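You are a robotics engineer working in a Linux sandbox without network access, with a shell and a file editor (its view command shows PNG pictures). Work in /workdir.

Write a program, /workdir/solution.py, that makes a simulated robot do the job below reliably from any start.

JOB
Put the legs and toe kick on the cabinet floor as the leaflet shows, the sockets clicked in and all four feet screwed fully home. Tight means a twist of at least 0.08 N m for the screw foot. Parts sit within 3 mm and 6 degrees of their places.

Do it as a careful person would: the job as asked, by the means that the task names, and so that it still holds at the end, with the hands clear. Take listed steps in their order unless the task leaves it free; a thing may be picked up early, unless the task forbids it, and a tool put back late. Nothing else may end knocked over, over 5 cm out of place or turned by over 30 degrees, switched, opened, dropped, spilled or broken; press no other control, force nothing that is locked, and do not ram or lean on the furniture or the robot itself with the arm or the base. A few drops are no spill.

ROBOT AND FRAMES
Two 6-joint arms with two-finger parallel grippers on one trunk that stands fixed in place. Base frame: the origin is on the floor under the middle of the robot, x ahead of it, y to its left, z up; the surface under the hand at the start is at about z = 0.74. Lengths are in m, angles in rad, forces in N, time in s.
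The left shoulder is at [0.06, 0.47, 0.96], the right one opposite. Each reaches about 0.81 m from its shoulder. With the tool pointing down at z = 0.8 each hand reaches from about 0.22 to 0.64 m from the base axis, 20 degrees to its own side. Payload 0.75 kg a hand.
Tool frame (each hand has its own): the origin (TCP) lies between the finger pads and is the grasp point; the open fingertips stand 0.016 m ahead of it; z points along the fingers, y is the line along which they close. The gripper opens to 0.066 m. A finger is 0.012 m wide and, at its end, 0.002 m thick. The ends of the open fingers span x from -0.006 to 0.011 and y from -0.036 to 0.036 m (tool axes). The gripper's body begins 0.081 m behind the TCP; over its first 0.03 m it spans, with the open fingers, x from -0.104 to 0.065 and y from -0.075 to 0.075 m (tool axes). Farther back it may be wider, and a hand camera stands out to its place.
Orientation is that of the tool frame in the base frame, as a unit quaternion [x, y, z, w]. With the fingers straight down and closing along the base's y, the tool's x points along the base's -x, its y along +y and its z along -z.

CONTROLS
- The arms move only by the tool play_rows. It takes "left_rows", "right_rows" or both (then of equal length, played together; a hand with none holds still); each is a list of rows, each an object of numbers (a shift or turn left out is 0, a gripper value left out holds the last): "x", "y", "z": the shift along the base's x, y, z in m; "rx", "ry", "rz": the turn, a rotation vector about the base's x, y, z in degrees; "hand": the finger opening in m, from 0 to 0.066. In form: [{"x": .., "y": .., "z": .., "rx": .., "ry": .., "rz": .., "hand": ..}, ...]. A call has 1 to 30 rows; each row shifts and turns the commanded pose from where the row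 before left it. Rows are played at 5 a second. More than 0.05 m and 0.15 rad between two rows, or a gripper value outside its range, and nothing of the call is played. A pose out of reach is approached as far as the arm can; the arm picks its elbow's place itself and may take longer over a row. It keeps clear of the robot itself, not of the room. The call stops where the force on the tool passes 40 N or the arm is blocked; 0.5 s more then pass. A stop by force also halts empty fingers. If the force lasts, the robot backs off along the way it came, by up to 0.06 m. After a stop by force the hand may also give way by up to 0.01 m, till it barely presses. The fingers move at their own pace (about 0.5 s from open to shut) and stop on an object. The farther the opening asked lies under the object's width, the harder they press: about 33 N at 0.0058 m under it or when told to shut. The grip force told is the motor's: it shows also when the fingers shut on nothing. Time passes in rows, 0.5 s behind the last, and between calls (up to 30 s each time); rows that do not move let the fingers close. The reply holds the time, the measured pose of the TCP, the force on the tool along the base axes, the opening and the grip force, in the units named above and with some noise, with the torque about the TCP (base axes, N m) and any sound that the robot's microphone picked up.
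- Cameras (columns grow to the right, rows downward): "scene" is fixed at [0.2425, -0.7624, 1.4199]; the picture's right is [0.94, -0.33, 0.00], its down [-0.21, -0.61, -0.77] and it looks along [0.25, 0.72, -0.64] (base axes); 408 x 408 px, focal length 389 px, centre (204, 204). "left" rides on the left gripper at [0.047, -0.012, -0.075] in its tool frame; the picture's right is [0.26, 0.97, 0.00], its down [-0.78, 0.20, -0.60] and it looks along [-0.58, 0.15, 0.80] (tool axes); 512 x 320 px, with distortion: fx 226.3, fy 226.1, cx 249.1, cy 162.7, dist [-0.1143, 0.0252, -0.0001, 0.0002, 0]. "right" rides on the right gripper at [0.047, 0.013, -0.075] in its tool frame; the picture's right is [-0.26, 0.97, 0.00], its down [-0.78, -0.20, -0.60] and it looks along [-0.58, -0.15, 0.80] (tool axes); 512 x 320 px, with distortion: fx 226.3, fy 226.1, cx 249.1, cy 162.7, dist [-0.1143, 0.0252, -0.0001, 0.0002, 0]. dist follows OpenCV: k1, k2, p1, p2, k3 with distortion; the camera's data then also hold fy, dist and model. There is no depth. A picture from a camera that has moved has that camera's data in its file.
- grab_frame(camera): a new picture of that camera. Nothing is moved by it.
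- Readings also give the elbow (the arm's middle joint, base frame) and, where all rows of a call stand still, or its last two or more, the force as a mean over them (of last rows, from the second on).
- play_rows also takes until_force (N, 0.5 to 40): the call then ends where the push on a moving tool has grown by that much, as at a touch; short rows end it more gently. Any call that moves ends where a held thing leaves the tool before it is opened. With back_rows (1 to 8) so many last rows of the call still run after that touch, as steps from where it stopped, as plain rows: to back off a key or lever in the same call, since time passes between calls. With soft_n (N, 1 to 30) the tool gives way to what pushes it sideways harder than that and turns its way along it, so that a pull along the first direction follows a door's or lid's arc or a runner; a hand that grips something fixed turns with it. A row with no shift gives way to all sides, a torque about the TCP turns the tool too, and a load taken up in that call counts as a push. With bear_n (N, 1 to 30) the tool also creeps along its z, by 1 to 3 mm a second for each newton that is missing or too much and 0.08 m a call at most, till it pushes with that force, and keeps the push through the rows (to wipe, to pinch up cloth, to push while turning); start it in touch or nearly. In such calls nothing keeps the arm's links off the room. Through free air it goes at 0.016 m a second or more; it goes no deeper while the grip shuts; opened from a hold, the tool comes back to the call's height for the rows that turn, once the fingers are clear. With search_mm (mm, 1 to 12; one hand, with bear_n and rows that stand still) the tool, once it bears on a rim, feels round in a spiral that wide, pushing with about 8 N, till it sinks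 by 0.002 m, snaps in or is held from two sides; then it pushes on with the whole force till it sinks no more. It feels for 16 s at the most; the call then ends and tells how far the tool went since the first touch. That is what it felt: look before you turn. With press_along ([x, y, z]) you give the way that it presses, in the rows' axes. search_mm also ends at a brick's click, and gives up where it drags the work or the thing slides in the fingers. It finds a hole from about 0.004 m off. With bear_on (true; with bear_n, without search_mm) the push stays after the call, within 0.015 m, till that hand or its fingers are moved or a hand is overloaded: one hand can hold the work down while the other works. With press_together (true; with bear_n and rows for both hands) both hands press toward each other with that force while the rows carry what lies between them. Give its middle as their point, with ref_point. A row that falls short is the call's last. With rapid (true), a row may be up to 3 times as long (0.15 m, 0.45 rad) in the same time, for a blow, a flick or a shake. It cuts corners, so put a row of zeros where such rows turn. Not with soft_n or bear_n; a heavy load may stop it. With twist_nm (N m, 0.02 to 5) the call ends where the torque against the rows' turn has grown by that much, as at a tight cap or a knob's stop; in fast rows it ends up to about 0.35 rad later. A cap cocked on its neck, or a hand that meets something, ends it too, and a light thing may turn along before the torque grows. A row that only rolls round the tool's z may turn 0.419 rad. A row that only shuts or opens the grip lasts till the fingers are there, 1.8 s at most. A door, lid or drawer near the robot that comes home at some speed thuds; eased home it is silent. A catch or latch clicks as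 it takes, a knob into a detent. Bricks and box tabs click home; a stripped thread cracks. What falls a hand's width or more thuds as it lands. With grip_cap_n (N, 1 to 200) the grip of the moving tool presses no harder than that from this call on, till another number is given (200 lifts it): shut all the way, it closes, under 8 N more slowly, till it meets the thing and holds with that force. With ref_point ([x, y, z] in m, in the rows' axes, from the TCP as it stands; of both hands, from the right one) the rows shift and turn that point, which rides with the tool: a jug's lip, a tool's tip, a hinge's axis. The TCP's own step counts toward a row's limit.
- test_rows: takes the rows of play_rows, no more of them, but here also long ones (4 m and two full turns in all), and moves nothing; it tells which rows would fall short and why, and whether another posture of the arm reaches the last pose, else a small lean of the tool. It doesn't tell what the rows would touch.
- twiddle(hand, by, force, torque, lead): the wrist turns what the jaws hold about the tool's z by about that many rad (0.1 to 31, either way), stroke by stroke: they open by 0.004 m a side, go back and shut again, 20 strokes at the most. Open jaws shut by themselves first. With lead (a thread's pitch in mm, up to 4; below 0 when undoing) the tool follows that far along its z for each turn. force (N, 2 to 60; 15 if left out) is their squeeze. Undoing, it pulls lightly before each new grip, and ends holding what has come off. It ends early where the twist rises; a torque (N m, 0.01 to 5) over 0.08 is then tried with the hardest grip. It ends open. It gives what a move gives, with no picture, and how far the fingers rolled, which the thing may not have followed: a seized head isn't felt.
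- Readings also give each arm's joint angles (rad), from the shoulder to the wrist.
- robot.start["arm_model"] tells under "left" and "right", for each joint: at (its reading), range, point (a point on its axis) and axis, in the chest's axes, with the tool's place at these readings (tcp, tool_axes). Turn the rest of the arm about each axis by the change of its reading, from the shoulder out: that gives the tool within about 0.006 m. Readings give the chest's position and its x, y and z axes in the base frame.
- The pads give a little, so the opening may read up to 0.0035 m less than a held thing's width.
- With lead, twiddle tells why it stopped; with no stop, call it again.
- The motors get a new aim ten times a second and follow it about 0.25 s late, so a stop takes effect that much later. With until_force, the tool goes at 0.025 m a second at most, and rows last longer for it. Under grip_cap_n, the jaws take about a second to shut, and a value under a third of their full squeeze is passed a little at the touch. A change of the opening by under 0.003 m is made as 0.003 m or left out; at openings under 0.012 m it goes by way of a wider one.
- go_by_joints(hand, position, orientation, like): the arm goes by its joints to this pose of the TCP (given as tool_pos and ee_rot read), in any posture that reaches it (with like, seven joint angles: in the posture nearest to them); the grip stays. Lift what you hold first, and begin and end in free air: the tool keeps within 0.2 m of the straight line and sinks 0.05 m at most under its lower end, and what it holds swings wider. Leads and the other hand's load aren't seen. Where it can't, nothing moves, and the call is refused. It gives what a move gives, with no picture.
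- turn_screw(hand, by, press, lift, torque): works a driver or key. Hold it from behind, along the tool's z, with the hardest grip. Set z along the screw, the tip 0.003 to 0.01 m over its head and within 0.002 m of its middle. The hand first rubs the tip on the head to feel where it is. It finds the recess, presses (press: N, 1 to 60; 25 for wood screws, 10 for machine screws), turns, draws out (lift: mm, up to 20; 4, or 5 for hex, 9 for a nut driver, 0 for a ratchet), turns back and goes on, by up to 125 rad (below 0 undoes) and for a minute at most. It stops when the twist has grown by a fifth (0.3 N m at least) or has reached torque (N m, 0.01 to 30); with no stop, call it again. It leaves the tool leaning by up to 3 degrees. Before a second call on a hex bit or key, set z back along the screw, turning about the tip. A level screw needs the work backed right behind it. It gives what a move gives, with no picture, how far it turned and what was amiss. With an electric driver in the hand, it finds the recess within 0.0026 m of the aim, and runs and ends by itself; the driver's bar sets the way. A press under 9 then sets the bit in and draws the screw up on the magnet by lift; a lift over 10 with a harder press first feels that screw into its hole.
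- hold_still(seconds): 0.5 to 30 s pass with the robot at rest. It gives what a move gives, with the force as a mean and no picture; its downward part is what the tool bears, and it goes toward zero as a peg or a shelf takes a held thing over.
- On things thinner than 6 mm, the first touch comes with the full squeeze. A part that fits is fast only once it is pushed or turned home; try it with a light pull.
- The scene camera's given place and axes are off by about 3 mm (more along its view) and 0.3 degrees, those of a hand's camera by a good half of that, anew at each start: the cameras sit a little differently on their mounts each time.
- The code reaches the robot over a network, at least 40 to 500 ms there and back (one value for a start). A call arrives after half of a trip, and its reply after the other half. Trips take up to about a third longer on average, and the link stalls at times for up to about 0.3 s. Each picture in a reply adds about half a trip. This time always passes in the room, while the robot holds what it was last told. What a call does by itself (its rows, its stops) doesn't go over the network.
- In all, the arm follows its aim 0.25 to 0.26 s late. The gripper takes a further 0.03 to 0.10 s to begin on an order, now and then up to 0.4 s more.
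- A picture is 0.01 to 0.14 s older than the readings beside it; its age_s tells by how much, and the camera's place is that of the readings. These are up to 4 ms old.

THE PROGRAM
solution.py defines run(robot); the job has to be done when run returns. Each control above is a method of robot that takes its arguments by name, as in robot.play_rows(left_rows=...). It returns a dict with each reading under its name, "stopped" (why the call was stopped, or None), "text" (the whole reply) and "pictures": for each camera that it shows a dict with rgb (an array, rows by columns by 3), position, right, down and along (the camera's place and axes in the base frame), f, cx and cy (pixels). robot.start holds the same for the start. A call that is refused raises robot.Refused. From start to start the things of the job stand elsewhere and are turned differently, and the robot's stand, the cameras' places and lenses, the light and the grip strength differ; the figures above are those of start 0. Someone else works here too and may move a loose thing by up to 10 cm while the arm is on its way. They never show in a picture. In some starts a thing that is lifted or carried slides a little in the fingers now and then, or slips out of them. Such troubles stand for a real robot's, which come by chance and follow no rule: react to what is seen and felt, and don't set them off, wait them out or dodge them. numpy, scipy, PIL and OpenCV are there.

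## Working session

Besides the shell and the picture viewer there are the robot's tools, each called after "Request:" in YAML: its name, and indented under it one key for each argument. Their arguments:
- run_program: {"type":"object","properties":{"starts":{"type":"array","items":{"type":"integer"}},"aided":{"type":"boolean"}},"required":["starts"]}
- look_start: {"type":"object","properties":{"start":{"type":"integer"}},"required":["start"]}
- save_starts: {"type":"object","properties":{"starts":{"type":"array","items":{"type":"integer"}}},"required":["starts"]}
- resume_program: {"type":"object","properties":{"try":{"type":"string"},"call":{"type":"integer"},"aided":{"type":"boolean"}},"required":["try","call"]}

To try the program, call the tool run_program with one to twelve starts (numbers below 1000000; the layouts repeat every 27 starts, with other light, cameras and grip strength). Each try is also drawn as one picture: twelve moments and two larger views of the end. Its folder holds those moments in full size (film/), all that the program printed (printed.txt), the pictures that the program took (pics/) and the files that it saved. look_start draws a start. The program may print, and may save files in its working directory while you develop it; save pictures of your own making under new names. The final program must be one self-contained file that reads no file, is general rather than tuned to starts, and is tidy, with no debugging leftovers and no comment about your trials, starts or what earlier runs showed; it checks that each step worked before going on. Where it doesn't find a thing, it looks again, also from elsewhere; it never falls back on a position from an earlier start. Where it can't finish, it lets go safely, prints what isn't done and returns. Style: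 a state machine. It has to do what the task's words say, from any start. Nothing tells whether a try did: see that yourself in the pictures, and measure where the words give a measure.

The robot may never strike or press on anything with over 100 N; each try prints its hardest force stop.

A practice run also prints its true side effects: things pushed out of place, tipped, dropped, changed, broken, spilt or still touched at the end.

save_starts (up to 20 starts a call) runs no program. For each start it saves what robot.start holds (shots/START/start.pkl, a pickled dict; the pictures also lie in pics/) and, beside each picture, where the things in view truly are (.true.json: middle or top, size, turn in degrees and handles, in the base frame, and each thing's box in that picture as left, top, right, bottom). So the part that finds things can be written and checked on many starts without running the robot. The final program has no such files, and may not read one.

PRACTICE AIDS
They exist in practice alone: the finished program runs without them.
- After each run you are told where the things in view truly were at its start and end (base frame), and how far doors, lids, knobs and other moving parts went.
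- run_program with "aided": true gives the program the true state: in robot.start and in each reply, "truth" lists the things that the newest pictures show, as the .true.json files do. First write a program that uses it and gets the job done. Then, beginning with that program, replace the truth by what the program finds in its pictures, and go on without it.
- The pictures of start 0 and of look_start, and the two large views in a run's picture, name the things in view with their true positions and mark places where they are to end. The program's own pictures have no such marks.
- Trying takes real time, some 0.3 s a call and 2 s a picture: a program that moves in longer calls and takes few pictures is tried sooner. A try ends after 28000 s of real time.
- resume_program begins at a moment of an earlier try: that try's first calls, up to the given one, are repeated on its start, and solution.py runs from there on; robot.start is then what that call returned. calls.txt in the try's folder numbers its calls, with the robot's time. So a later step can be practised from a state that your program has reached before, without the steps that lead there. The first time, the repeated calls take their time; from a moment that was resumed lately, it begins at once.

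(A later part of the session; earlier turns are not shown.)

```bash
cd /workdir && cat src/70_skills.py
```

```text
# ---------------------------------------------------------------- skills

# Looks at the floor for the calibration: height, tilt, spin, lean.
FLOOR_LOOKS = ((1.05, 10, 0), (1.02, 15, 75), (1.0, 25, 150), (0.94, 0, 30), (0.92, 25, 0), (0.98, 10, -20, 20),
               (1.02, 15, -75), (1.0, 25, -150))
# Looks at an arm's own half of the table: spot, height, tilt, spin.
TABLE_LOOKS = (((0.42, 0.03), 1.05, 10, 0), ((0.62, 0.12), 1.03, 10, -45), ((0.64, 0.30), 1.02, 0, 0),
               ((0.62, 0.44), 1.02, 0, 50), ((0.40, 0.42), 1.04, -15, 0), ((0.38, 0.28), 1.02, 0, 60))
OTHER_LOOKS = (((0.66, 0.0), 1.02, 20, 20), ((0.70, 0.22), 1.0, 10, 70), ((0.56, 0.50), 1.02, 0, -70),
               ((0.32, 0.50), 1.02, -10, -60), ((0.30, 0.12), 1.02, 0, 90))
TABLE_SPOTS = lattice(np.arange(0.2, 0.8, 0.004), np.arange(-0.62, 0.62, 0.004), [TABLE])
FLOOR_DOUBT = (0.005, 0.005, 0.0015, 0.005, 0.005, 0.03)
# Offsets to try in turn where a thing does not go in.
SEARCH = [0.0004 * max(n - 1, 0) * rot_z(2.4 * n)[0] for n in range(8)]
KICK_SLANT = 0.07
ROLL_RANGE = 2.8
SCREWING_HEIGHT = FOOT.height + 0.002
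TIGHT = 0.1


def level(pose):
    return upright(*pose.p[:2], yaw=pose.yaw)


class Worker:
    """The two arms, the scene as they know it, and what they can do in it."""

    def __init__(self, robot):
        self.robot, self.scene = robot, Scene()
        self.arms = [Arm(robot, "left"), Arm(robot, "right")]
        self.origin = None   # poses of the tool and of the carried thing when that was taken

    # ------------------------------------------------------------ getting about

    def other(self, arm):
        return self.arms[arm is self.arms[0]]

    def travel(self, arm, goal, opening=OPEN):
        """Take a hand and its load to a pose, clear of all known things."""
        things = self.scene.things() if self.scene.floor else []
        for _ in range(5):
            if arm.adrift:
                arm.engage()
            path = route(arm, goal, things, 0.016 if arm.carried else 0.03)
            if not arm.follow(path, rest=1, hand=None if arm.carried else opening):
                return
        raise Trouble(f"the {arm.name} arm is held up")

    def park(self, arm):
        rest = arm.stance(np.array([0.3, 0.42 * arm.side, 1.02]))
        if length(arm.pose.p - rest.p) > 0.06:
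            self.travel(arm, rest)

    def use(self, arm):
        self.park(self.other(arm))

    def approach(self, arm, tool):
        """The last way down to a grasp."""
        arm.move(over(tool, 0.012), step=0.012)
        arm.move(tool, step=0.006, rest=1)
        if arm.settle(tool, within=0.0015) > 0.004:
            raise Trouble(f"the {arm.name} hand did not get to its grasp")

    def grip(self, arm, shape, tool):
        """Go to a grasp and shut the fingers; if they catch on something wider, try a little higher."""
        opening = arm.opening
        for rise in (0, 0.004):
            self.approach(arm, over(tool, rise))
            arm.set_fingers(0.0)
            if abs(arm.opening - shape.grip_width) < 0.004:
                return
            if arm.opening < shape.grip_width:
                break
            arm.set_fingers(min(opening, OPEN))
        raise Trouble(f"the {arm.name} hand missed the {shape.name}")

    def let_go(self, arm, opening=OPEN):
        arm.carried = None
        arm.set_fingers(opening)
        path = next(filter(None, (arm.line(arm.pose, over(arm.pose, HOVER * share)) for share in (1, 0.6, 0.3))), [])
        arm.follow(path, rest=1)

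    # ------------------------------------------------------------ looking

    def look(self, arm):
        return View(arm, self.robot.grab_frame(camera=arm.name)["pictures"][arm.name])

    def look_round(self, looks):
        views = []
        for arm in sorted(self.arms, key=lambda arm: abs(arm.pose.p[1])):
            self.use(arm)
            for (x, y), *angles in looks:
                self.travel(arm, arm.viewpoint((x, y * arm.side), *angles))
                views.append(self.look(arm))
        return views

    def calibrate(self):
        """Look at the floor in many postures and work out the errors of both arms."""
        sightings, floor = [], None
        for arm in self.arms:
            self.use(arm)
            for number, angles in enumerate(FLOOR_LOOKS):
                target = [0.41, 0, 0] if floor is None else floor.p
                self.travel(arm, arm.viewpoint(target + 0.03 * arm.side * np.array([0, 1, 0]), *angles))
                view = self.look(arm)
                guess = floor if sightings and sightings[-1][0].arm is arm else spot_floor([view])
                fit = fit_floor(view, guess)
                if fit.share > 0.7 and fit.count > 60:
                    sightings.append((view, fit))
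                    floor = calibrate(self.arms, sightings, guess if floor is None else floor)
            if sum(view.arm is arm for view, _ in sightings) < len(FLOOR_LOOKS) - 2:
                raise Trouble("the cabinet floor was not seen well")
        views = [view for view, _ in sightings]
        for view in views:
            view.update()
        self.scene.floor = Thing(FLOOR, floor)
        behind = (floor @ FLOOR.skin)[:, 0].max()
        self.scene.rack = Thing(Shape("rack", [Box([0, -0.16, 0], [0.09, 0.16, 0.03])]), upright(behind + 0.002, floor.p[1]))
        return views

    def take_stock(self, views=()):
        """Find the floor, the toe kick and all loose parts; what is missing is sought from elsewhere."""
        views = list(views)
        for looks in (TABLE_LOOKS, OTHER_LOOKS):
            views += self.look_round(looks)
            if self.read_scene(views):
                return

    def read_scene(self, views):
        """Bring the scene up to date from these pictures; tells whether everything was found."""
        scene = self.scene
        scene.table = scene.table or spot_table(views)
        for guess in (lambda: scene.floor.pose, lambda: spot_floor(views)):
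            scene.floor.pose = guess()
            images = [view.hiding(view.colour[..., 0], scene.built()) for view in views]
            fit = Fit(FLOOR, scene.floor.pose, views, images, LEVEL_TWISTS, (0.01, 0.01, 0.05), (8, 5, 3, 2))
            if fit.share > 0.55:
                scene.floor.pose = fit.pose
                break
        else:
            return False
        complete, scene.kick, scene.loose = True, None, []
        if not scene.kick_hung and not scene.open_holes(LEG):
            scene.kick_hung = fit_hung_kick(scene.floor.pose @ KICK_SEAT, views, scene.parts()) is not None
        if not scene.kick_hung:
            pose = spot_kick(views, scene.built())
            scene.kick, complete = pose and Thing(KICK, pose), pose is not None
        others, spots = scene.built() + scene.movable(), scene.supports(TABLE_SPOTS)
        for part in PARTS:
            seats = [scene.mounted(part, hole).pose.p + rise * UP for hole in scene.open_holes(part) for rise in (0, 0.008)]
            wanted = len(scene.open_holes(part))
            found = spot_parts(part, views, others, np.vstack([spots] + seats), wanted)
            scene.loose += found
            complete &= len(found) == wanted
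        return complete

    def see_floor(self, view):
        """The floor's pose as this view has it, which is what counts for the hand that took it."""
        scene = self.scene
        fit = fit_floor(view, scene.floor.pose, scene.built() + scene.movable(), FLOOR_DOUBT)
        if fit.share < 0.6 or fit.count < 25:
            raise Trouble("the cabinet floor is not where it was")
        scene.floor.pose = level(fit.pose)
        return fit.pose

    def see_carried(self, view):
        carried = view.arm.carried
        pose = fit_carried(view, carried)
        if pose is None:
            raise Trouble(f"the {carried.shape.name} sits badly in the hand")
        carried.pose = pose

    def check_surroundings(self, view, place):
        """Make sure that no unknown part stands near a place."""
        spots = self.scene.supports(place + lattice(*[np.arange(-0.06, 0.061, 0.004)] * 2, [0]))
        for part in PARTS:
            if spot_parts(part, [view], self.scene.built() + self.scene.movable(), spots, 1):
                raise Trouble(f"a {part.name} has been moved")

    # ------------------------------------------------------------ small parts

    def pick(self, arm, thing, tool):
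        scene, grasp = self.scene, thing.pose.inverse @ tool
        self.use(arm)
        for _ in range(3):
            self.travel(arm, lookout(thing.pose @ grasp))
            view, others = self.look(arm), scene.built() + scene.movable(but=thing)
            spots = thing.pose.p + lattice(*[np.arange(-0.024, 0.025, 0.002)] * 2, [0])
            found = spot_parts(thing.shape, [view], others, spots, 1, least=0.2)
            if not found:
                raise Trouble(f"the {thing.shape.name} is not where it was")
            moved, thing.pose = length(found[0].pose.p - thing.pose.p), found[0].pose
            if moved < 0.008:
                break
            if effort(arm, thing.pose @ grasp, OPEN, scene.things(but=thing)) == np.inf:
                raise Trouble(f"the {thing.shape.name} needs another grasp")
        self.check_surroundings(view, thing.pose.p)
        if grasp.R[2, 2] > -0.95:
            self.travel(arm, over(thing.pose @ grasp, 0.03))
        self.grip(arm, thing.shape, thing.pose @ grasp)
        scene.loose.remove(thing)
        arm.carried = Thing(thing.shape, arm.pose.inverse @ thing.pose)
        self.origin = thing.pose @ grasp, thing.pose
        arm.move(over(arm.pose, 0.02), step=0.01)

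    def presenting(self, arm, place):
        """The tool pose that stands the carried part at a place, turned no more than needed."""
        part = arm.pose @ arm.carried.pose
        return Pose(place.p, matrix_of(np.cross(part.R[:, 2], place.R[:, 2])) @ part.R) @ arm.carried.pose.inverse

    def set_down(self, arm, tool, place, checked=True):
        self.travel(arm, over(tool, 0.02))
        view = self.look(arm)
        if checked:
            self.see_carried(view)
            view.cover(Thing(arm.carried.shape, view.tool @ arm.carried.pose))
            self.check_surroundings(view, place.p)
        else:
            arm.carried.pose = fit_carried(view, arm.carried) or arm.carried.pose
        tool, part = self.presenting(arm, place), arm.carried.shape
        arm.move(over(tool, 0.008), step=0.008, rest=1)
        arm.lower(over(tool, -0.003), arm.carried.pose.p)
        self.let_go(arm)
        self.scene.loose.append(Thing(part, place))

    def move_part(self, thing, arm, pick, rest):
        place = Pose((rest @ pick.inverse @ thing.pose).p)
        self.pick(arm, thing, pick)
        self.set_down(arm, rest, place)

    def seating(self, arm, part, hole, grasp):
        """The tool pose that holds a part in its seat, turned so that the camera looks across the floor."""
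        scene = self.scene
        cost, tool = best_turn(arm, scene.mounted(part, hole).pose, grasp, scene.things(but_hole=hole),
                               scene.floor.pose.R @ unit(HOLES[hole]))
        if cost == np.inf:
            raise Trouble(f"the seat of a {part.name} is out of reach")
        return tool

    def beside(self, arm, tool):
        """A pose near one over a socket, where a black leg is not seen against the black socket."""
        poses = [tool @ Pose(shift) for shift in ([-0.05, 0, 0], [0, 0.06, 0], [0, -0.06, 0], [-0.03, 0, -0.09])]
        return max((pose for pose in poses + [tool] if arm.chain.joints(pose, ELBOW_STRETCHED) is not None or pose is tool),
                   key=lambda pose: min(gap(pose @ arm.body, self.scene.things()), 0.02))

    def insert(self, arm, hole):
        """Put the carried part into its seat over a hole; a socket is pressed until it clicks."""
        scene, part = self.scene, arm.carried.shape
        seat, depth = scene.seat(part, hole), SEAT_DEPTH[part]
        above = over(self.seating(arm, part, hole, arm.carried.pose.inverse), depth + 0.018)
        for offset in SEARCH:
            if part is LEG:
                self.travel(arm, self.beside(arm, above))
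                self.see_carried(self.look(arm))
            self.travel(arm, above)
            view = self.look(arm)
            if part is not LEG:
                self.see_carried(view)
            view.cover(Thing(part, view.tool @ arm.carried.pose))
            tool, tip = self.presenting(arm, self.see_floor(view) @ seat).shifted(offset), arm.carried.pose.p
            arm.move(over(tool, depth + 0.010), step=0.008, rest=1)
            arm.settle(over(tool, depth + 0.007), tip, tries=2)
            if self.push_home(arm, tool, arm.lower(tool, tip)):
                break
            arm.press(0)
            arm.move(over(tool, depth + 0.016), step=0.008, rest=1)
        else:
            raise Trouble(f"the {part.name} does not go in")
        arm.press(0)
        scene.placed.add((part, hole))
        self.let_go(arm)
        self.check_seated(arm, part, hole)

    def push_home(self, arm, tool, left):
        """Press the carried part down what is left of its way; tells whether it got there."""
        part = arm.carried.shape
        if part is SOCKET:
            arm.heard = ""
            for force in (10, 18, 25, 31):
                if arm.press(force) or "snap" in arm.heard:
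                    break
            return "snap" in arm.heard
        if left > SEAT_DEPTH[part] - 0.004:
            return False
        arm.press(5)
        return arm.pose.p[2] - tool.p[2] < 0.004

    def check_seated(self, arm, part, hole):
        """Look whether a part is in its seat; returns that seat as this hand sees it."""
        scene, view = self.scene, self.look(arm)
        seat = self.see_floor(view) @ scene.seat(part, hole)
        fit = fit_part(part, seat, [view], scene.built(but_hole=hole), (0.002, 0.002, 0.004))
        if fit.share < 0.35 or length(fit.pose.p - seat.p) > 0.005:
            if part is not SOCKET and not scene.turned[hole]:
                scene.placed.remove((part, hole))
            raise Trouble(f"the {part.name} is not in its seat")
        return seat

    def is_home(self, views, hole):
        """Whether these views, placed true to the floor, show a foot at its full depth."""
        seat = self.scene.mounted(FOOT, hole).pose
        fit = fit_part(FOOT, seat, views, spread=(0.002, 0.002, 0.005))
        return fit.share > 0.35 and abs(fit.pose.p - seat.p)[2] < 0.0035

    def screw(self, arm, hole):
        """Turn a foot home, stroke by stroke. It is pressed down so that its leg does not turn along."""
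        scene = self.scene
        self.use(arm)
        above = over(self.seating(arm, FOOT, hole, part_grasp(FOOT)))
        self.travel(arm, above)
        self.check_seated(arm, FOOT, hole)
        for _ in range(8):
            arm.roll(-ROLL_RANGE)
            seat = scene.mounted(FOOT, hole).pose
            fit = fit_part(FOOT, seat, [self.look(arm)])
            if fit.share < 0.5:
                raise Trouble("a foot is not in its seat")
            shift, lean = (fit.pose.p - seat.p) * [1, 1, 0], matrix_of(np.cross(UP, arm.pose.R[:, 2]))
            scene.floor.pose = scene.floor.pose.shifted(shift)
            self.grip(arm, FOOT, Pose(seat.p + shift + SCREWING_HEIGHT * UP, lean @ arm.pose.R))
            tight = self.stroke(arm, hole)
            self.let_go(arm)
            arm.engage()
            if tight:
                self.travel(arm, above)
                self.check_seated(arm, FOOT, hole)
                scene.tight.add(hole)
                return
        raise Trouble("a foot does not get tight")

    def stroke(self, arm, hole):
        """Turn the gripped foot as far as the wrist goes; tells whether it has become tight."""
        turned, begin = self.scene.turned, arm.q[5]
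        stopped = arm.turn_pressing(17 if turned[hole] < THREAD_TURN else 21, [ROLL_RANGE - 0.5], TIGHT)
        turned[hole] += arm.q[5] - begin
        tight = "torque" in (stopped or "") and turned[hole] > THREAD_TURN - 0.5
        if tight:
            arm.turn_pressing(21, np.linspace(arm.q[5], min(arm.q[5] + 0.6, ROLL_RANGE), 12), 1.25 * TIGHT)
        arm.press(0)
        return tight

    # ------------------------------------------------------------ the floor

    def lead_floor(self, arm, hole, grasp, way):
        """Slide and turn the floor by a socket that is clicked in, for as long as it keeps to the way."""
        scene = self.scene
        self.use(arm)
        self.travel(arm, over(scene.floor.pose @ grasp))
        expected = scene.floor.pose
        seen = self.see_floor(self.look(arm))
        if length(seen.p - expected.p) > 0.01:
            raise Trouble("the cabinet floor has been moved")
        self.grip(arm, SOCKET, seen @ grasp)
        lift = (arm.pose.p[2] + 0.001 - (way[0] @ grasp).p[2]) * UP
        pivot = Pose(HOLES[hole])
        for first in range(0, len(way), 6):
            stopped = arm.follow([arm.chain.solve((pose @ grasp).shifted(lift)) for pose in way[first:first + 6]], rest=2)
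            view, expected, fits = self.look(arm), level(arm.pose @ grasp.inverse), []
            for slip in np.arange(-3, 4) * 0.06:
                scene.floor.pose = expected @ pivot @ Pose([0, 0, 0], rot_z(slip)) @ pivot.inverse
                fits.append(fit_floor(view, scene.floor.pose, scene.built(), FLOOR_DOUBT))
            scene.floor.pose = level(max(fits, key=lambda fit: fit.count).pose)
            if stopped or length(scene.floor.pose.p - expected.p) > 0.015:
                break
        arm.press(0)
        self.let_go(arm)
        self.see_floor(self.look(arm))

    # ------------------------------------------------------------ the toe kick

    def grip_kick(self, arm, grasp):
        scene, kick = self.scene, self.scene.kick
        self.use(arm)
        views = []
        for pose in (arm.viewpoint(kick.pose @ (grasp.p * [0.6, 0, 0]), 0.98, 10, -20), over(kick.pose @ grasp)):
            self.travel(arm, pose, kick_opening(grasp) if views else OPEN)
            views.append(self.look(arm))
            fit = fit_kick(kick.pose, views, scene.built() + scene.loose)
            if fit.share < 0.5:
                raise Trouble("the toe kick is not where it was")
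            kick.pose = fit.pose
        self.grip(arm, KICK, kick.pose @ grasp)

    def pick_kick(self, arm, grasp, held):
        self.grip_kick(arm, grasp)
        if self.scene.floor.distance(self.scene.kick.pose.p) > 0.02:
            self.origin = None, self.scene.kick.pose
        self.scene.kick, arm.carried = None, Thing(KICK, held.inverse)
        arm.move(over(arm.pose, 0.05), step=0.01)

    def slide_kick(self, arm, grasp, held, way):
        kick = self.scene.kick
        self.grip_kick(arm, grasp)
        slid, rest = (kick.pose @ way[0].inverse @ pose for pose in way[-2:])
        stopped = arm.move(over(arm.pose.shifted(slid.p - kick.pose.p), 0.001), step=0.01, rest=2)
        if held is not grasp:
            arm.move(over(rest @ held, 0.004), step=0.005, rest=1)
            arm.lower(over(rest @ held, -0.008), np.zeros(3))
        kick.pose = level(arm.pose @ held.inverse)
        self.let_go(arm, KICK_OPENING)
        if stopped:
            raise Trouble("the toe kick does not slide")

    def stand_kick(self, arm, place):
        self.origin = tool, _ = place @ arm.carried.pose.inverse, place
        self.travel(arm, over(tool, 0.06))
        arm.move(over(tool, 0.02), step=0.008, rest=1)
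        arm.lower(over(tool, -0.01), arm.carried.pose.p)
        self.let_go(arm, KICK_OPENING)
        self.scene.kick = Thing(KICK, place)

    def watch(self, watcher, held=()):
        """Two views of the front legs from the side, placed true to the floor."""
        scene, views = self.scene, []
        for post in sorted(watching_posts(scene, watcher), key=lambda post: length(post.p - watcher.pose.p)):
            if length(watcher.pose.p - post.p) > 0.02:
                self.travel(watcher, post)
            view = self.look(watcher)
            view.cover(Thing(hand_shape(KICK.grip_width), self.other(watcher).pose))
            floor = fit_floor(view, scene.floor.pose, scene.built() + scene.loose + list(held), FLOOR_DOUBT)
            if floor.share < 0.6:
                raise Trouble("the cabinet floor is not where it was")
            view.pose = scene.floor.pose @ floor.pose.inverse @ view.pose
            views.append(view)
        return views

    def watch_kick(self, arm):
        """The pose of the carried toe kick, as the other hand sees it."""
        kick = Thing(KICK, arm.pose @ arm.carried.pose)
        fit = fit_held_kick(self.watch(self.other(arm), [kick]), arm.pose, kick.pose, self.scene.built())
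        if fit.share < 0.5:
            raise Trouble("the toe kick sits badly in the hand")
        arm.carried.pose = arm.pose.inverse @ fit.pose
        return fit.pose

    def hang_kick(self, arm):
        """Lower the carried toe kick over the front legs, aslant, so that its rings go on one by one."""
        scene = self.scene
        seat = scene.floor.pose @ KICK_SEAT
        tops = seat @ RING_MOUTHS + KICK_RISE * UP

        def tool(ring, first):
            """The tool pose that puts a ring's mouth on its leg, the first ring being the lower."""
            R = seat.R @ rot_y(KICK_SLANT * np.sign(RING_MOUTHS[first, 0]))
            return Pose(tops[ring] - R @ RING_MOUTHS[ring], R) @ arm.carried.pose.inverse

        first = reach_to(arm, tops).argmin()
        self.travel(arm, over(tool(first, first), 0.02))
        tries = {0: iter(SEARCH), 1: iter(SEARCH)}
        while not (on := (self.watch_kick(arm) @ RING_MOUTHS - tops)[:, 2] < -0.003).all():
            first = on.argmax() if on.any() else first
            ring = 1 - first if on.any() else first
            offset = next(tries[ring], None)
            if offset is None:
                raise Trouble("the toe kick does not go over the legs")
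            goal, tip = tool(ring, first).shifted(offset), arm.carried.pose @ RING_MOUTHS[ring]
            if (arm.pose @ tip - tops[ring])[2] < 0.004:
                arm.move(over(arm.pose, 0.006), step=0.004, rest=1)
            arm.move(over(goal, 0.009), step=0.008, rest=1)
            arm.settle(over(goal, 0.007), tip, tries=2)
            arm.lower(over(goal, -0.008), tip)
        goal = seat @ arm.carried.pose.inverse
        arm.move(over(goal, KICK_RISE - 0.02), step=0.004, rest=1)
        arm.lower(over(goal, -0.002), arm.carried.pose.p, 0.007)
        arm.press(5)
        arm.press(0)
        scene.kick_hung = True
        self.let_go(arm, KICK_OPENING)

    def check_kick(self):
        """Look whether the toe kick is all the way down; if not, it counts as loose again."""
        scene = self.scene
        seat = scene.floor.pose @ KICK_SEAT
        watcher = min(self.arms, key=lambda arm: min(length(post.p - arm.pose.p) for post in watching_posts(scene, arm)))
        self.use(watcher)
        pose = fit_hung_kick(seat, self.watch(watcher), scene.parts())
        scene.kick_down = scene.kick_hung = pose is not None and abs(pose @ KICK_ENDS - seat @ KICK_ENDS).max() < 0.003
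        if pose is None:
            raise Trouble("the toe kick is not on the legs")
        if not scene.kick_down:
            scene.kick = Thing(KICK, pose)
```

```bash
cd /workdir && cat src/80_job.py
```

```text
# ---------------------------------------------------------------- the state machine

class State(Enum):
    CALIBRATE = auto()
    SOCKETS = auto()
    LEGS = auto()
    KICK = auto()
    FEET = auto()
    CHECK = auto()
    RECOVER = auto()
    GIVE_UP = auto()
    DONE = auto()


class Job(Worker):
    """Each state's method does one piece of work and returns the next state."""

    MOST_TROUBLES, MOST_STEPS = 14, 120

    def __init__(self, robot):
        super().__init__(robot)
        self.state, self.troubles, self.steps = State.CALIBRATE, 0, 0

    def run(self):
        while self.state is not State.DONE:
            self.step()

    def step(self):
        handler = getattr(self, "on_" + self.state.name.lower())
        self.steps += 1
        try:
            self.state = handler()
        except Exception as trouble:   # also a refused call, or a picture that nothing can be made of
            print(f"{self.state.name}: {trouble}")
            self.troubles += 1
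            self.state = State.RECOVER
        if self.state is not State.DONE and (self.troubles > self.MOST_TROUBLES or self.steps > self.MOST_STEPS):
            self.state = State.GIVE_UP

    def next_stage(self):
        """The first of the leaflet's steps that is not finished."""
        scene = self.scene
        for unfinished, state in ((scene.open_holes(SOCKET), State.SOCKETS), (scene.open_holes(LEG), State.LEGS),
                                  (not scene.kick_down, State.KICK), (len(scene.tight) < 4, State.FEET)):
            if unfinished:
                return state
        return State.CHECK

    def on_calibrate(self):
        self.take_stock(self.calibrate())
        return self.next_stage()

    def on_sockets(self):
        self.work_on(SOCKET)
        return self.next_stage()

    def on_legs(self):
        self.work_on(LEG)
        return self.next_stage()

    def on_kick(self):
        if self.scene.kick_hung:
            self.check_kick()
        elif self.scene.kick is None:
            raise Trouble("the toe kick is not found")
        elif not self.bring_floor_near():
            plan = plan_hanging(self.scene, hanging_grasps(self.scene, self.arms), self.scene.kick.pose)
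            if plan is None:
                self.stage_kick()
            else:
                _, arm, grasp = plan
                self.pick_kick(arm, grasp, grasp)
                self.hang_kick(arm)
        return self.next_stage()

    def on_feet(self):
        loose = [hole for hole in range(4) if (FOOT, hole) in self.scene.placed and hole not in self.scene.tight]
        if loose:
            self.screw(self.arm_for(loose[0]), loose[0])
        else:
            self.work_on(FOOT)
        return self.next_stage()

    def on_check(self):
        """Look over the finished work and take the hands away."""
        scene = self.scene
        for arm in sorted(self.arms, key=lambda arm: abs(arm.pose.p[1])):
            self.use(arm)
            views = self.watch(arm)
            for hole in range(4):
                if self.arm_for(hole) is arm and not self.is_home(views, hole):
                    scene.tight.remove(hole)
            self.park(arm)
        if len(scene.tight) < 4:
            raise Trouble("a foot is not fully home")
        return State.DONE

    def on_recover(self):
        for arm in self.arms:
            self.free_hand(arm)
        if self.scene.floor is None:
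            return State.CALIBRATE
        self.take_stock()
        return self.next_stage()

    def on_give_up(self):
        """Set down what is held, take the hands away and tell what is left to do."""
        for arm, action in product(self.arms, (self.free_hand, self.lay_down, self.park)):
            with suppress(Exception):
                action(arm)
        scene = self.scene
        left = [f"{len(scene.open_holes(part))} {part.name}(s) not in place" for part in PARTS if scene.open_holes(part)]
        left += ["toe kick not in place"] * (not scene.kick_down)
        left += [f"{4 - len(scene.tight)} foot(s) not tight"] * (len(scene.tight) < 4)
        print("Not done:", ", ".join(left or ["the last look over the work"]))
        return State.DONE

    # ------------------------------------------------------------ choosing what to do

    def free_hand(self, arm):
        """Get a hand away from the work, empty; what it carries goes back to where it was taken."""
        if not arm.carried:
            if arm.pose.p[2] < TABLE + 0.2:
                self.let_go(arm)
            return arm.engage()
        arm.move(over(arm.pose, 0.02), step=0.008, rest=1)
        if arm.carried.shape is KICK:
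            return self.stand_kick(arm, self.origin[1])
        return self.set_down(arm, *self.origin, checked=False)

    def lay_down(self, arm):
        """Lower what a hand still holds on to whatever is under it."""
        if arm.carried:
            arm.lower(over(arm.pose, TABLE - (arm.pose @ arm.body)[:, 2].min()), np.zeros(3))
            self.let_go(arm)

    def arm_for(self, hole):
        return min(self.arms, key=lambda arm: reach_to(arm, self.scene.floor.pose @ HOLES[hole]))

    def work_on(self, part):
        """Put in one part of a kind, or do what has to come first."""
        scene = self.scene
        spots = {hole: scene.floor.pose @ HOLES[hole] for hole in scene.open_holes(part)}
        holes = [hole for hole, spot in spots.items() if reach_to(self.arm_for(hole), spot) < EASY_REACH + 0.01]
        if (part is not SOCKET or not holes) and self.bring_floor_near():
            return None
        loose = [thing for thing in scene.loose if thing.shape is part]
        if not loose:
            raise Trouble(f"a {part.name} is not found")
        pairs = sorted(product(loose, holes or spots), key=lambda pair: length(pair[0].pose.p - spots[pair[1]]))
        for thing, hole in pairs:
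            arm = self.arm_for(hole)
            cost, tool = best_turn(arm, thing.pose, part_grasp(part), scene.things(but=thing))
            if cost < 2:
                self.pick(arm, thing, tool)
                return self.insert(arm, hole)
        for thing, hole in pairs:
            plan = plan_move(scene, self.arms, thing, self.arm_for(hole), spots[hole])
            if plan:
                return self.move_part(thing, *plan)
        if self.bring_floor_near():
            return None
        for thing in loose:
            blockers, room = in_the_way(scene, self.arms, thing)
            if blockers:
                return self.move_aside(blockers, room)
        raise Trouble(f"no {part.name} can be reached")

    def bring_floor_near(self):
        """Do one thing toward having all holes in easy reach; False if they already are."""
        scene = self.scene
        if worst_reach(self.arms, scene.floor.pose) < EASY_REACH + 0.01:
            return False
        way, blockers = plan_floor(scene, self.arms)
        if blockers:
            self.move_aside(blockers, [Thing(FLOOR, pose) for pose in way[::-2]])
            return True
        handle = way and plan_handle(scene, self.arms, way)
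        if not handle:
            raise Trouble("the cabinet floor cannot be brought into reach")
        self.lead_floor(*handle, way)
        return True

    def move_aside(self, blockers, keep_out):
        for thing in blockers:
            plan = thing.shape is not KICK and plan_move(self.scene, self.arms, thing, keep_out=keep_out)
            if plan:
                return self.move_part(thing, *plan)
        if self.scene.kick not in blockers:
            raise Trouble("a part that is in the way cannot be moved")
        return self.stage_kick(keep_out)

    def stage_kick(self, keep_out=()):
        """Bring the toe kick toward a place where a hand can take it by its middle, or make room for that.

        A far toe kick is drawn by its end or taken aslant; where it stands square, it may be in
        the rack, which lets it lean only a little.
        """
        scene = self.scene
        square = abs(wrap(scene.kick.pose.yaw + np.pi / 2)) < 0.05
        for leans in ((0, 5), (0, 5, 12, 18, 25, 32, 40)):
            picks = kick_picks(scene, self.arms, (0, 0.025, 0.045, 0.06), leans)
            slide = plan_kick_slide(scene, kick_picks(scene, self.arms, [0.147], leans))
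            if (picks or slide) if square else (picks and picks[0][0] < STRAINED):
                break
        if slide and (not picks or slide[0] < picks[0][0]):
            lane = [Thing(KICK, pose) for pose in slide[-1][::-3]]
            blockers = [thing for thing in scene.loose if gap(thing.skin + 0.02 * UP, lane) < 0.008]
            return self.move_aside(blockers, lane) if blockers else self.slide_kick(*slide[1:])
        plan = picks and plan_kick_move(scene, self.arms, picks, keep_out)
        if not plan:
            raise Trouble("the toe kick cannot be brought into reach")
        arm, grasp, held, place, blockers = plan
        if blockers:
            return self.move_aside(blockers, [Thing(KICK, place)])
        self.pick_kick(arm, grasp, held)
        return self.stand_kick(arm, place)


def run(robot):
    Job(robot).run()
```

```bash
cd /workdir && cat src/10_geometry.py src/20_shapes.py
```

```text
"""Fit four sockets, four legs, the toe kick and four screw feet to the cabinet floor.

The hand cameras find the things, and the floor's known outline serves to calibrate the arms.
A state machine (class Job) then works through the leaflet's steps and checks each of them.
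Units are metres, radians and newtons; poses are in the base frame unless named otherwise.
"""
from contextlib import suppress
from enum import Enum, auto
from functools import lru_cache
from itertools import islice, product

import cv2
import numpy as np
from scipy.optimize import least_squares
from scipy.spatial.transform import Rotation

TABLE = 0.74
UP = np.array([0.0, 0.0, 1.0])
DOWN = np.diag([-1.0, 1.0, -1.0])


class Trouble(Exception):
    """A step did not work; the state machine takes stock and tries again."""


# ---------------------------------------------------------------- poses

def rot_x(angle):
    c, s = np.cos(angle), np.sin(angle)
    return np.array([[1, 0, 0], [0, c, -s], [0, s, c]])


def rot_y(angle):
    c, s = np.cos(angle), np.sin(angle)
    return np.array([[c, 0, s], [0, 1, 0], [-s, 0, c]])


def rot_z(angle):
    c, s = np.cos(angle), np.sin(angle)
    return np.array([[c, -s, 0], [s, c, 0], [0, 0, 1]])


def matrix_of(turn):
    return cv2.Rodrigues(np.array(turn, float))[0]


def turn_of(matrix):
    return Rotation.from_matrix(matrix).as_rotvec()


def length(vectors):
    return np.linalg.norm(vectors, axis=-1)


def unit(vectors):
    return vectors / np.maximum(length(vectors), 1e-12)[..., None]


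def wrap(angle):
    return (angle + np.pi) % (2 * np.pi) - np.pi


def circle(count):
    """Level unit vectors, evenly spread."""
    angles = np.arange(count) * 2 * np.pi / count
    return np.c_[np.cos(angles), np.sin(angles), np.zeros(count)]


def both_ways(values):
    return np.union1d(values, np.negative(values))


def lattice(*axes):
    """All combinations of the values given for each coordinate."""
    return np.stack(np.meshgrid(*axes, indexing="ij"), -1).reshape(-1, len(axes)).astype(float)


class Pose:
    """A place p and an orientation R; `pose @ x` carries another pose or points along."""

    def __init__(self, p, R=np.eye(3)):
        self.p, self.R = np.array(p, float), R

    def __matmul__(self, other):
        if isinstance(other, Pose):
            return Pose(self @ other.p, self.R @ other.R)
        return np.asarray(other) @ self.R.T + self.p

    @property
    def inverse(self):
        return Pose(-self.R.T @ self.p, self.R.T)

    @property
    def yaw(self):
        return np.arctan2(self.R[1, 0], self.R[0, 0])

    @property
    def lean(self):
        """Angle between the own z axis and the vertical."""
        return np.arccos(np.clip(self.R[2, 2], -1, 1))

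    def shifted(self, shift):
        return Pose(self.p + shift, self.R)

    def nudged(self, twist):
        """Shifted by twist[:3] and turned about its own origin by twist[3:]."""
        return Pose(self.p + twist[:3], matrix_of(twist[3:]) @ self.R)

    def way_to(self, other):
        return np.r_[other.p - self.p, turn_of(other.R @ self.R.T)]


def upright(x, y, z=TABLE, yaw=0.0):
    return Pose([x, y, z], rot_z(yaw))


# ---------------------------------------------------------------- shapes

class Cylinder:
    def __init__(self, radius, low, high, x=0.0, y=0.0):
        self.radius, self.half = radius, (high - low) / 2
        self.middle = np.array([x, y, (low + high) / 2])
        levels = np.linspace(-self.half, self.half, 2 + int(self.half / 0.008))
        self.skin = np.vstack([self.middle + circle(16) * radius + z * UP for z in levels])

    def distance(self, points):
        d = points - self.middle
        return box_distance(np.stack([length(d[..., :2]) - self.radius, abs(d[..., 2]) - self.half], -1))

    def crossed(self, eye, rays):
        """Which of the rays from the eye meet the solid."""
        eye = eye - self.middle
        square = (rays[:, :2] ** 2).sum(1) + 1e-18
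        nearest = -(rays[:, :2] @ eye[:2]) / square
        room = nearest ** 2 - (eye[:2] @ eye[:2] - self.radius ** 2) / square
        chord = np.sqrt(np.maximum(room, 0))
        caps = (np.array([[-self.half], [self.half]]) - eye[2]) / (rays[:, 2] + 1e-12)
        return np.maximum(nearest - chord, caps.min(0)) < np.minimum(nearest + chord, caps.max(0))

    def edges(self, eye):
        """Points of the silhouette, their tangents and directions that lead out of the solid."""
        eye, around, found = eye - self.middle, circle(48), []
        for sign in (-1, 1):
            rim = around * self.radius + sign * self.half * UP
            keep = (around @ eye > self.radius) != (sign * eye[2] > self.half)
            found.append((rim[keep], np.cross(UP, around[keep]), around[keep] + sign * UP))
        if length(eye[:2]) > 1.05 * self.radius:
            levels = np.arange(0.002 - self.half, self.half - 0.001, 0.003)[:, None]
            for sign in (-1, 1):
                out = rot_z(sign * np.arccos(self.radius / length(eye[:2]))) @ unit(eye * [1, 1, 0])
                side = out * self.radius + levels * UP
                found.append((side, 0 * side + UP, 0 * side + out))
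        points, tangents, outward = map(np.vstack, zip(*found))
        return points + self.middle, tangents, outward


class Box:
    def __init__(self, low, high):
        self.middle, self.half = np.add(low, high) / 2, np.subtract(high, low) / 2
        self.skin = self.middle + lattice(*[np.linspace(-h, h, 2 + int(h / 0.01)) for h in self.half])

    def distance(self, points):
        return box_distance(abs(points - self.middle) - self.half)

    def crossed(self, eye, rays):
        walls = (np.array([-self.half, self.half])[:, None] + self.middle - eye) / (rays + 1e-12)
        return walls.min(0).max(1) < walls.max(0).min(1)

    def edges(self, eye):
        eye, axes, found = eye - self.middle, np.eye(3), []
        for along, first, second in product(range(3), (-1, 1), (-1, 1)):
            i, j = (along + 1) % 3, (along + 2) % 3
            if (first * eye[i] > self.half[i]) != (second * eye[j] > self.half[j]):
                out = first * axes[i] + second * axes[j]
                steps = np.arange(0.003 - self.half[along], self.half[along] - 0.002, 0.004)[:, None]
                edge = out * self.half + steps * axes[along]
                found.append((edge, 0 * edge + axes[along], 0 * edge + out))
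        points, tangents, outward = map(np.vstack, zip(*found))
        return points + self.middle, tangents, outward


def box_distance(beyond):
    """Signed distance, from how far a point lies beyond each pair of faces."""
    return length(np.maximum(beyond, 0)) + np.minimum(beyond.max(-1), 0)


def across(eye, points, tangents, outward):
    """For edge points, the outward direction square to both the edge and the line of sight."""
    normals = unit(np.cross(tangents, points - eye))
    return normals * np.sign((normals * outward).sum(1))[:, None]


class Shape:
    """A union of boxes and upright cylinders, with its origin at the bottom."""

    def __init__(self, name, pieces, grip_width=0.0, ribs=0.0):
        self.name, self.pieces, self.grip_width = name, pieces, grip_width
        self.ribs = ribs   # how far the true outline strays from that of the pieces
        self.skin = np.vstack([piece.skin for piece in pieces])
        self.height = self.skin[:, 2].max()
        self.radius = length(self.skin[:, :2]).max()

    def distance(self, points):
        return np.min([piece.distance(points) for piece in self.pieces], 0)

    def outline(self, eye):
        """The silhouette as seen from the eye: points and outward normals."""
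        points, tangents, outward = map(np.vstack, zip(*[piece.edges(eye) for piece in self.pieces]))
        normals = across(eye, points, tangents, outward)
        rays = points + 0.0007 * normals - eye
        free = ~np.any([piece.crossed(eye, rays) for piece in self.pieces], 0)
        return points[free], normals[free]


HOLES = np.array([[-0.11, -0.05, 0], [0.11, -0.05, 0], [-0.11, 0.08, 0], [0.11, 0.08, 0]])
FLOOR_HALF = np.array([0.152, 0.12, 0.0])
FLOOR_THICKNESS = 0.018
HOLE_RADIUS = 0.0146


class FloorShape(Shape):
    """The floor, told by the edges of its top face; its FRONT edge lies toward -y."""

    def __init__(self):
        super().__init__("cabinet floor", [Box(-FLOOR_HALF, FLOOR_HALF + FLOOR_THICKNESS * UP)])
        points, outward = [], []
        for sign in (-1, 1):
            for side, out in ((lattice(np.arange(-0.146, 0.147, 0.004), [sign * FLOOR_HALF[1]], [0]), [0, sign, 0]),
                              (lattice([sign * FLOOR_HALF[0]], np.arange(-0.114, 0.115, 0.004), [0]), [sign, 0, 0])):
                points.append(side)
                outward.append(0 * side + out)
        for hole in HOLES:
            points.append(hole + HOLE_RADIUS * circle(32))
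            outward.append(-circle(32))
        self.rim, self.outward = np.vstack(points) + FLOOR_THICKNESS * UP, np.vstack(outward)

    def outline(self, eye):
        return self.rim, across(eye, self.rim, np.cross(UP, self.outward), self.outward)


class Part(Shape):
    """A small round part: (radius, low, high) steps along its axis, and a bore in its top."""

    def __init__(self, name, steps, bore, grip_height, ribs=0.0):
        super().__init__(name, [Cylinder(*step) for step in steps], 2 * steps[-1][0], ribs)
        self.bore, self.grip_height = bore, grip_height

    def outline(self, eye):
        points, normals = super().outline(eye)
        if self.bore and eye[2] > self.height:
            rim = self.bore * circle(32) + self.height * UP
            points = np.vstack([points, rim])
            normals = np.vstack([normals, across(eye, rim, np.cross(UP, circle(32)), circle(32))])
        return points, normals


class Taper:
    """The hull between two sets of corners; it only serves as something that moves."""

    def __init__(self, first, second):
        self.skin = np.linspace(first, second, 7).reshape(-1, 3)


def fingers(opening):
    """Blade and knuckle of both fingers, in the tool frame."""
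    def section(half_width, inner, outer, z, sign):
        return lattice([-half_width, 0, half_width], sign * (opening / 2 + np.array([inner, outer])), [z])

    return [Taper(section(*first, sign), section(*second, sign)) for sign in (-1, 1) for first, second in (
        ((0.0065, 0.0005, 0.0027, 0.0172), (0.021, 0.002, 0.021, -0.045)),
        ((0.027, 0.002, 0.024, -0.046), (0.027, 0.002, 0.024, -0.08)))]


@lru_cache
def hand_shape(opening):
    return Shape("hand", fingers(opening) + [
        Box([-0.025, -0.075, -0.1], [0.025, 0.075, -0.078]), Box([0.03, -0.035, -0.095], [0.065, 0.035, -0.072]),
        Box([-0.104, -0.025, -0.14], [-0.03, 0.025, -0.095]), Box([-0.04, -0.029, -0.23], [0.04, 0.029, -0.1])])


class Thing:
    """A shape at a pose."""

    def __init__(self, shape, pose):
        self.shape, self.pose = shape, pose

    @property
    def skin(self):
        return self.pose @ self.shape.skin

    def distance(self, points):
        return self.shape.distance(self.pose.inverse @ points)


RING_OFFSET, RING_LOW, RING_HIGH = 0.0365, 0.044, 0.058

FLOOR = FloorShape()
SOCKET = Part("socket", [(0.014, 0, 0.010), (0.028, 0.010, 0.015), (0.020, 0.015, 0.041)], 0.0165, 0.040)
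LEG = Part("leg", [(0.016, 0, 0.085)], 0.0125, 0.070)
FOOT = Part("foot", [(0.011, 0, 0.018), (0.0224, 0.018, 0.034)], 0, 0.033, ribs=0.0013)
PARTS = (SOCKET, LEG, FOOT)
KICK = Shape("toe kick", [Box([-0.152, -0.006, 0], [0.152, 0.006, 0.082])]
             + [Cylinder(0.0215, RING_LOW, RING_HIGH, x, RING_OFFSET) for x in HOLES[:2, 0]], 0.012)

# Where each kind of part ends up, over its hole in the floor's frame, and how deep it goes in.
SEAT_HEIGHT = {SOCKET: 0.008, LEG: 0.023, FOOT: 0.099}
SEAT_DEPTH = {SOCKET: 0.010, LEG: 0.026, FOOT: 0.009}
THREAD_LENGTH, THREAD_TURN = 0.009, 6 * np.pi
KICK_SEAT = Pose([0, HOLES[0, 1] - RING_OFFSET, FLOOR_THICKNESS])
KICK_RISE = SEAT_HEIGHT[LEG] + LEG.height - FLOOR_THICKNESS - RING_LOW   # where its rings leave the legs
KICK_ENDS = np.array([[x, 0, 0.02] for x in HOLES[:2, 0]])
RING_MOUTHS = np.array([[x, RING_OFFSET, RING_LOW] for x in HOLES[:2, 0]])
```

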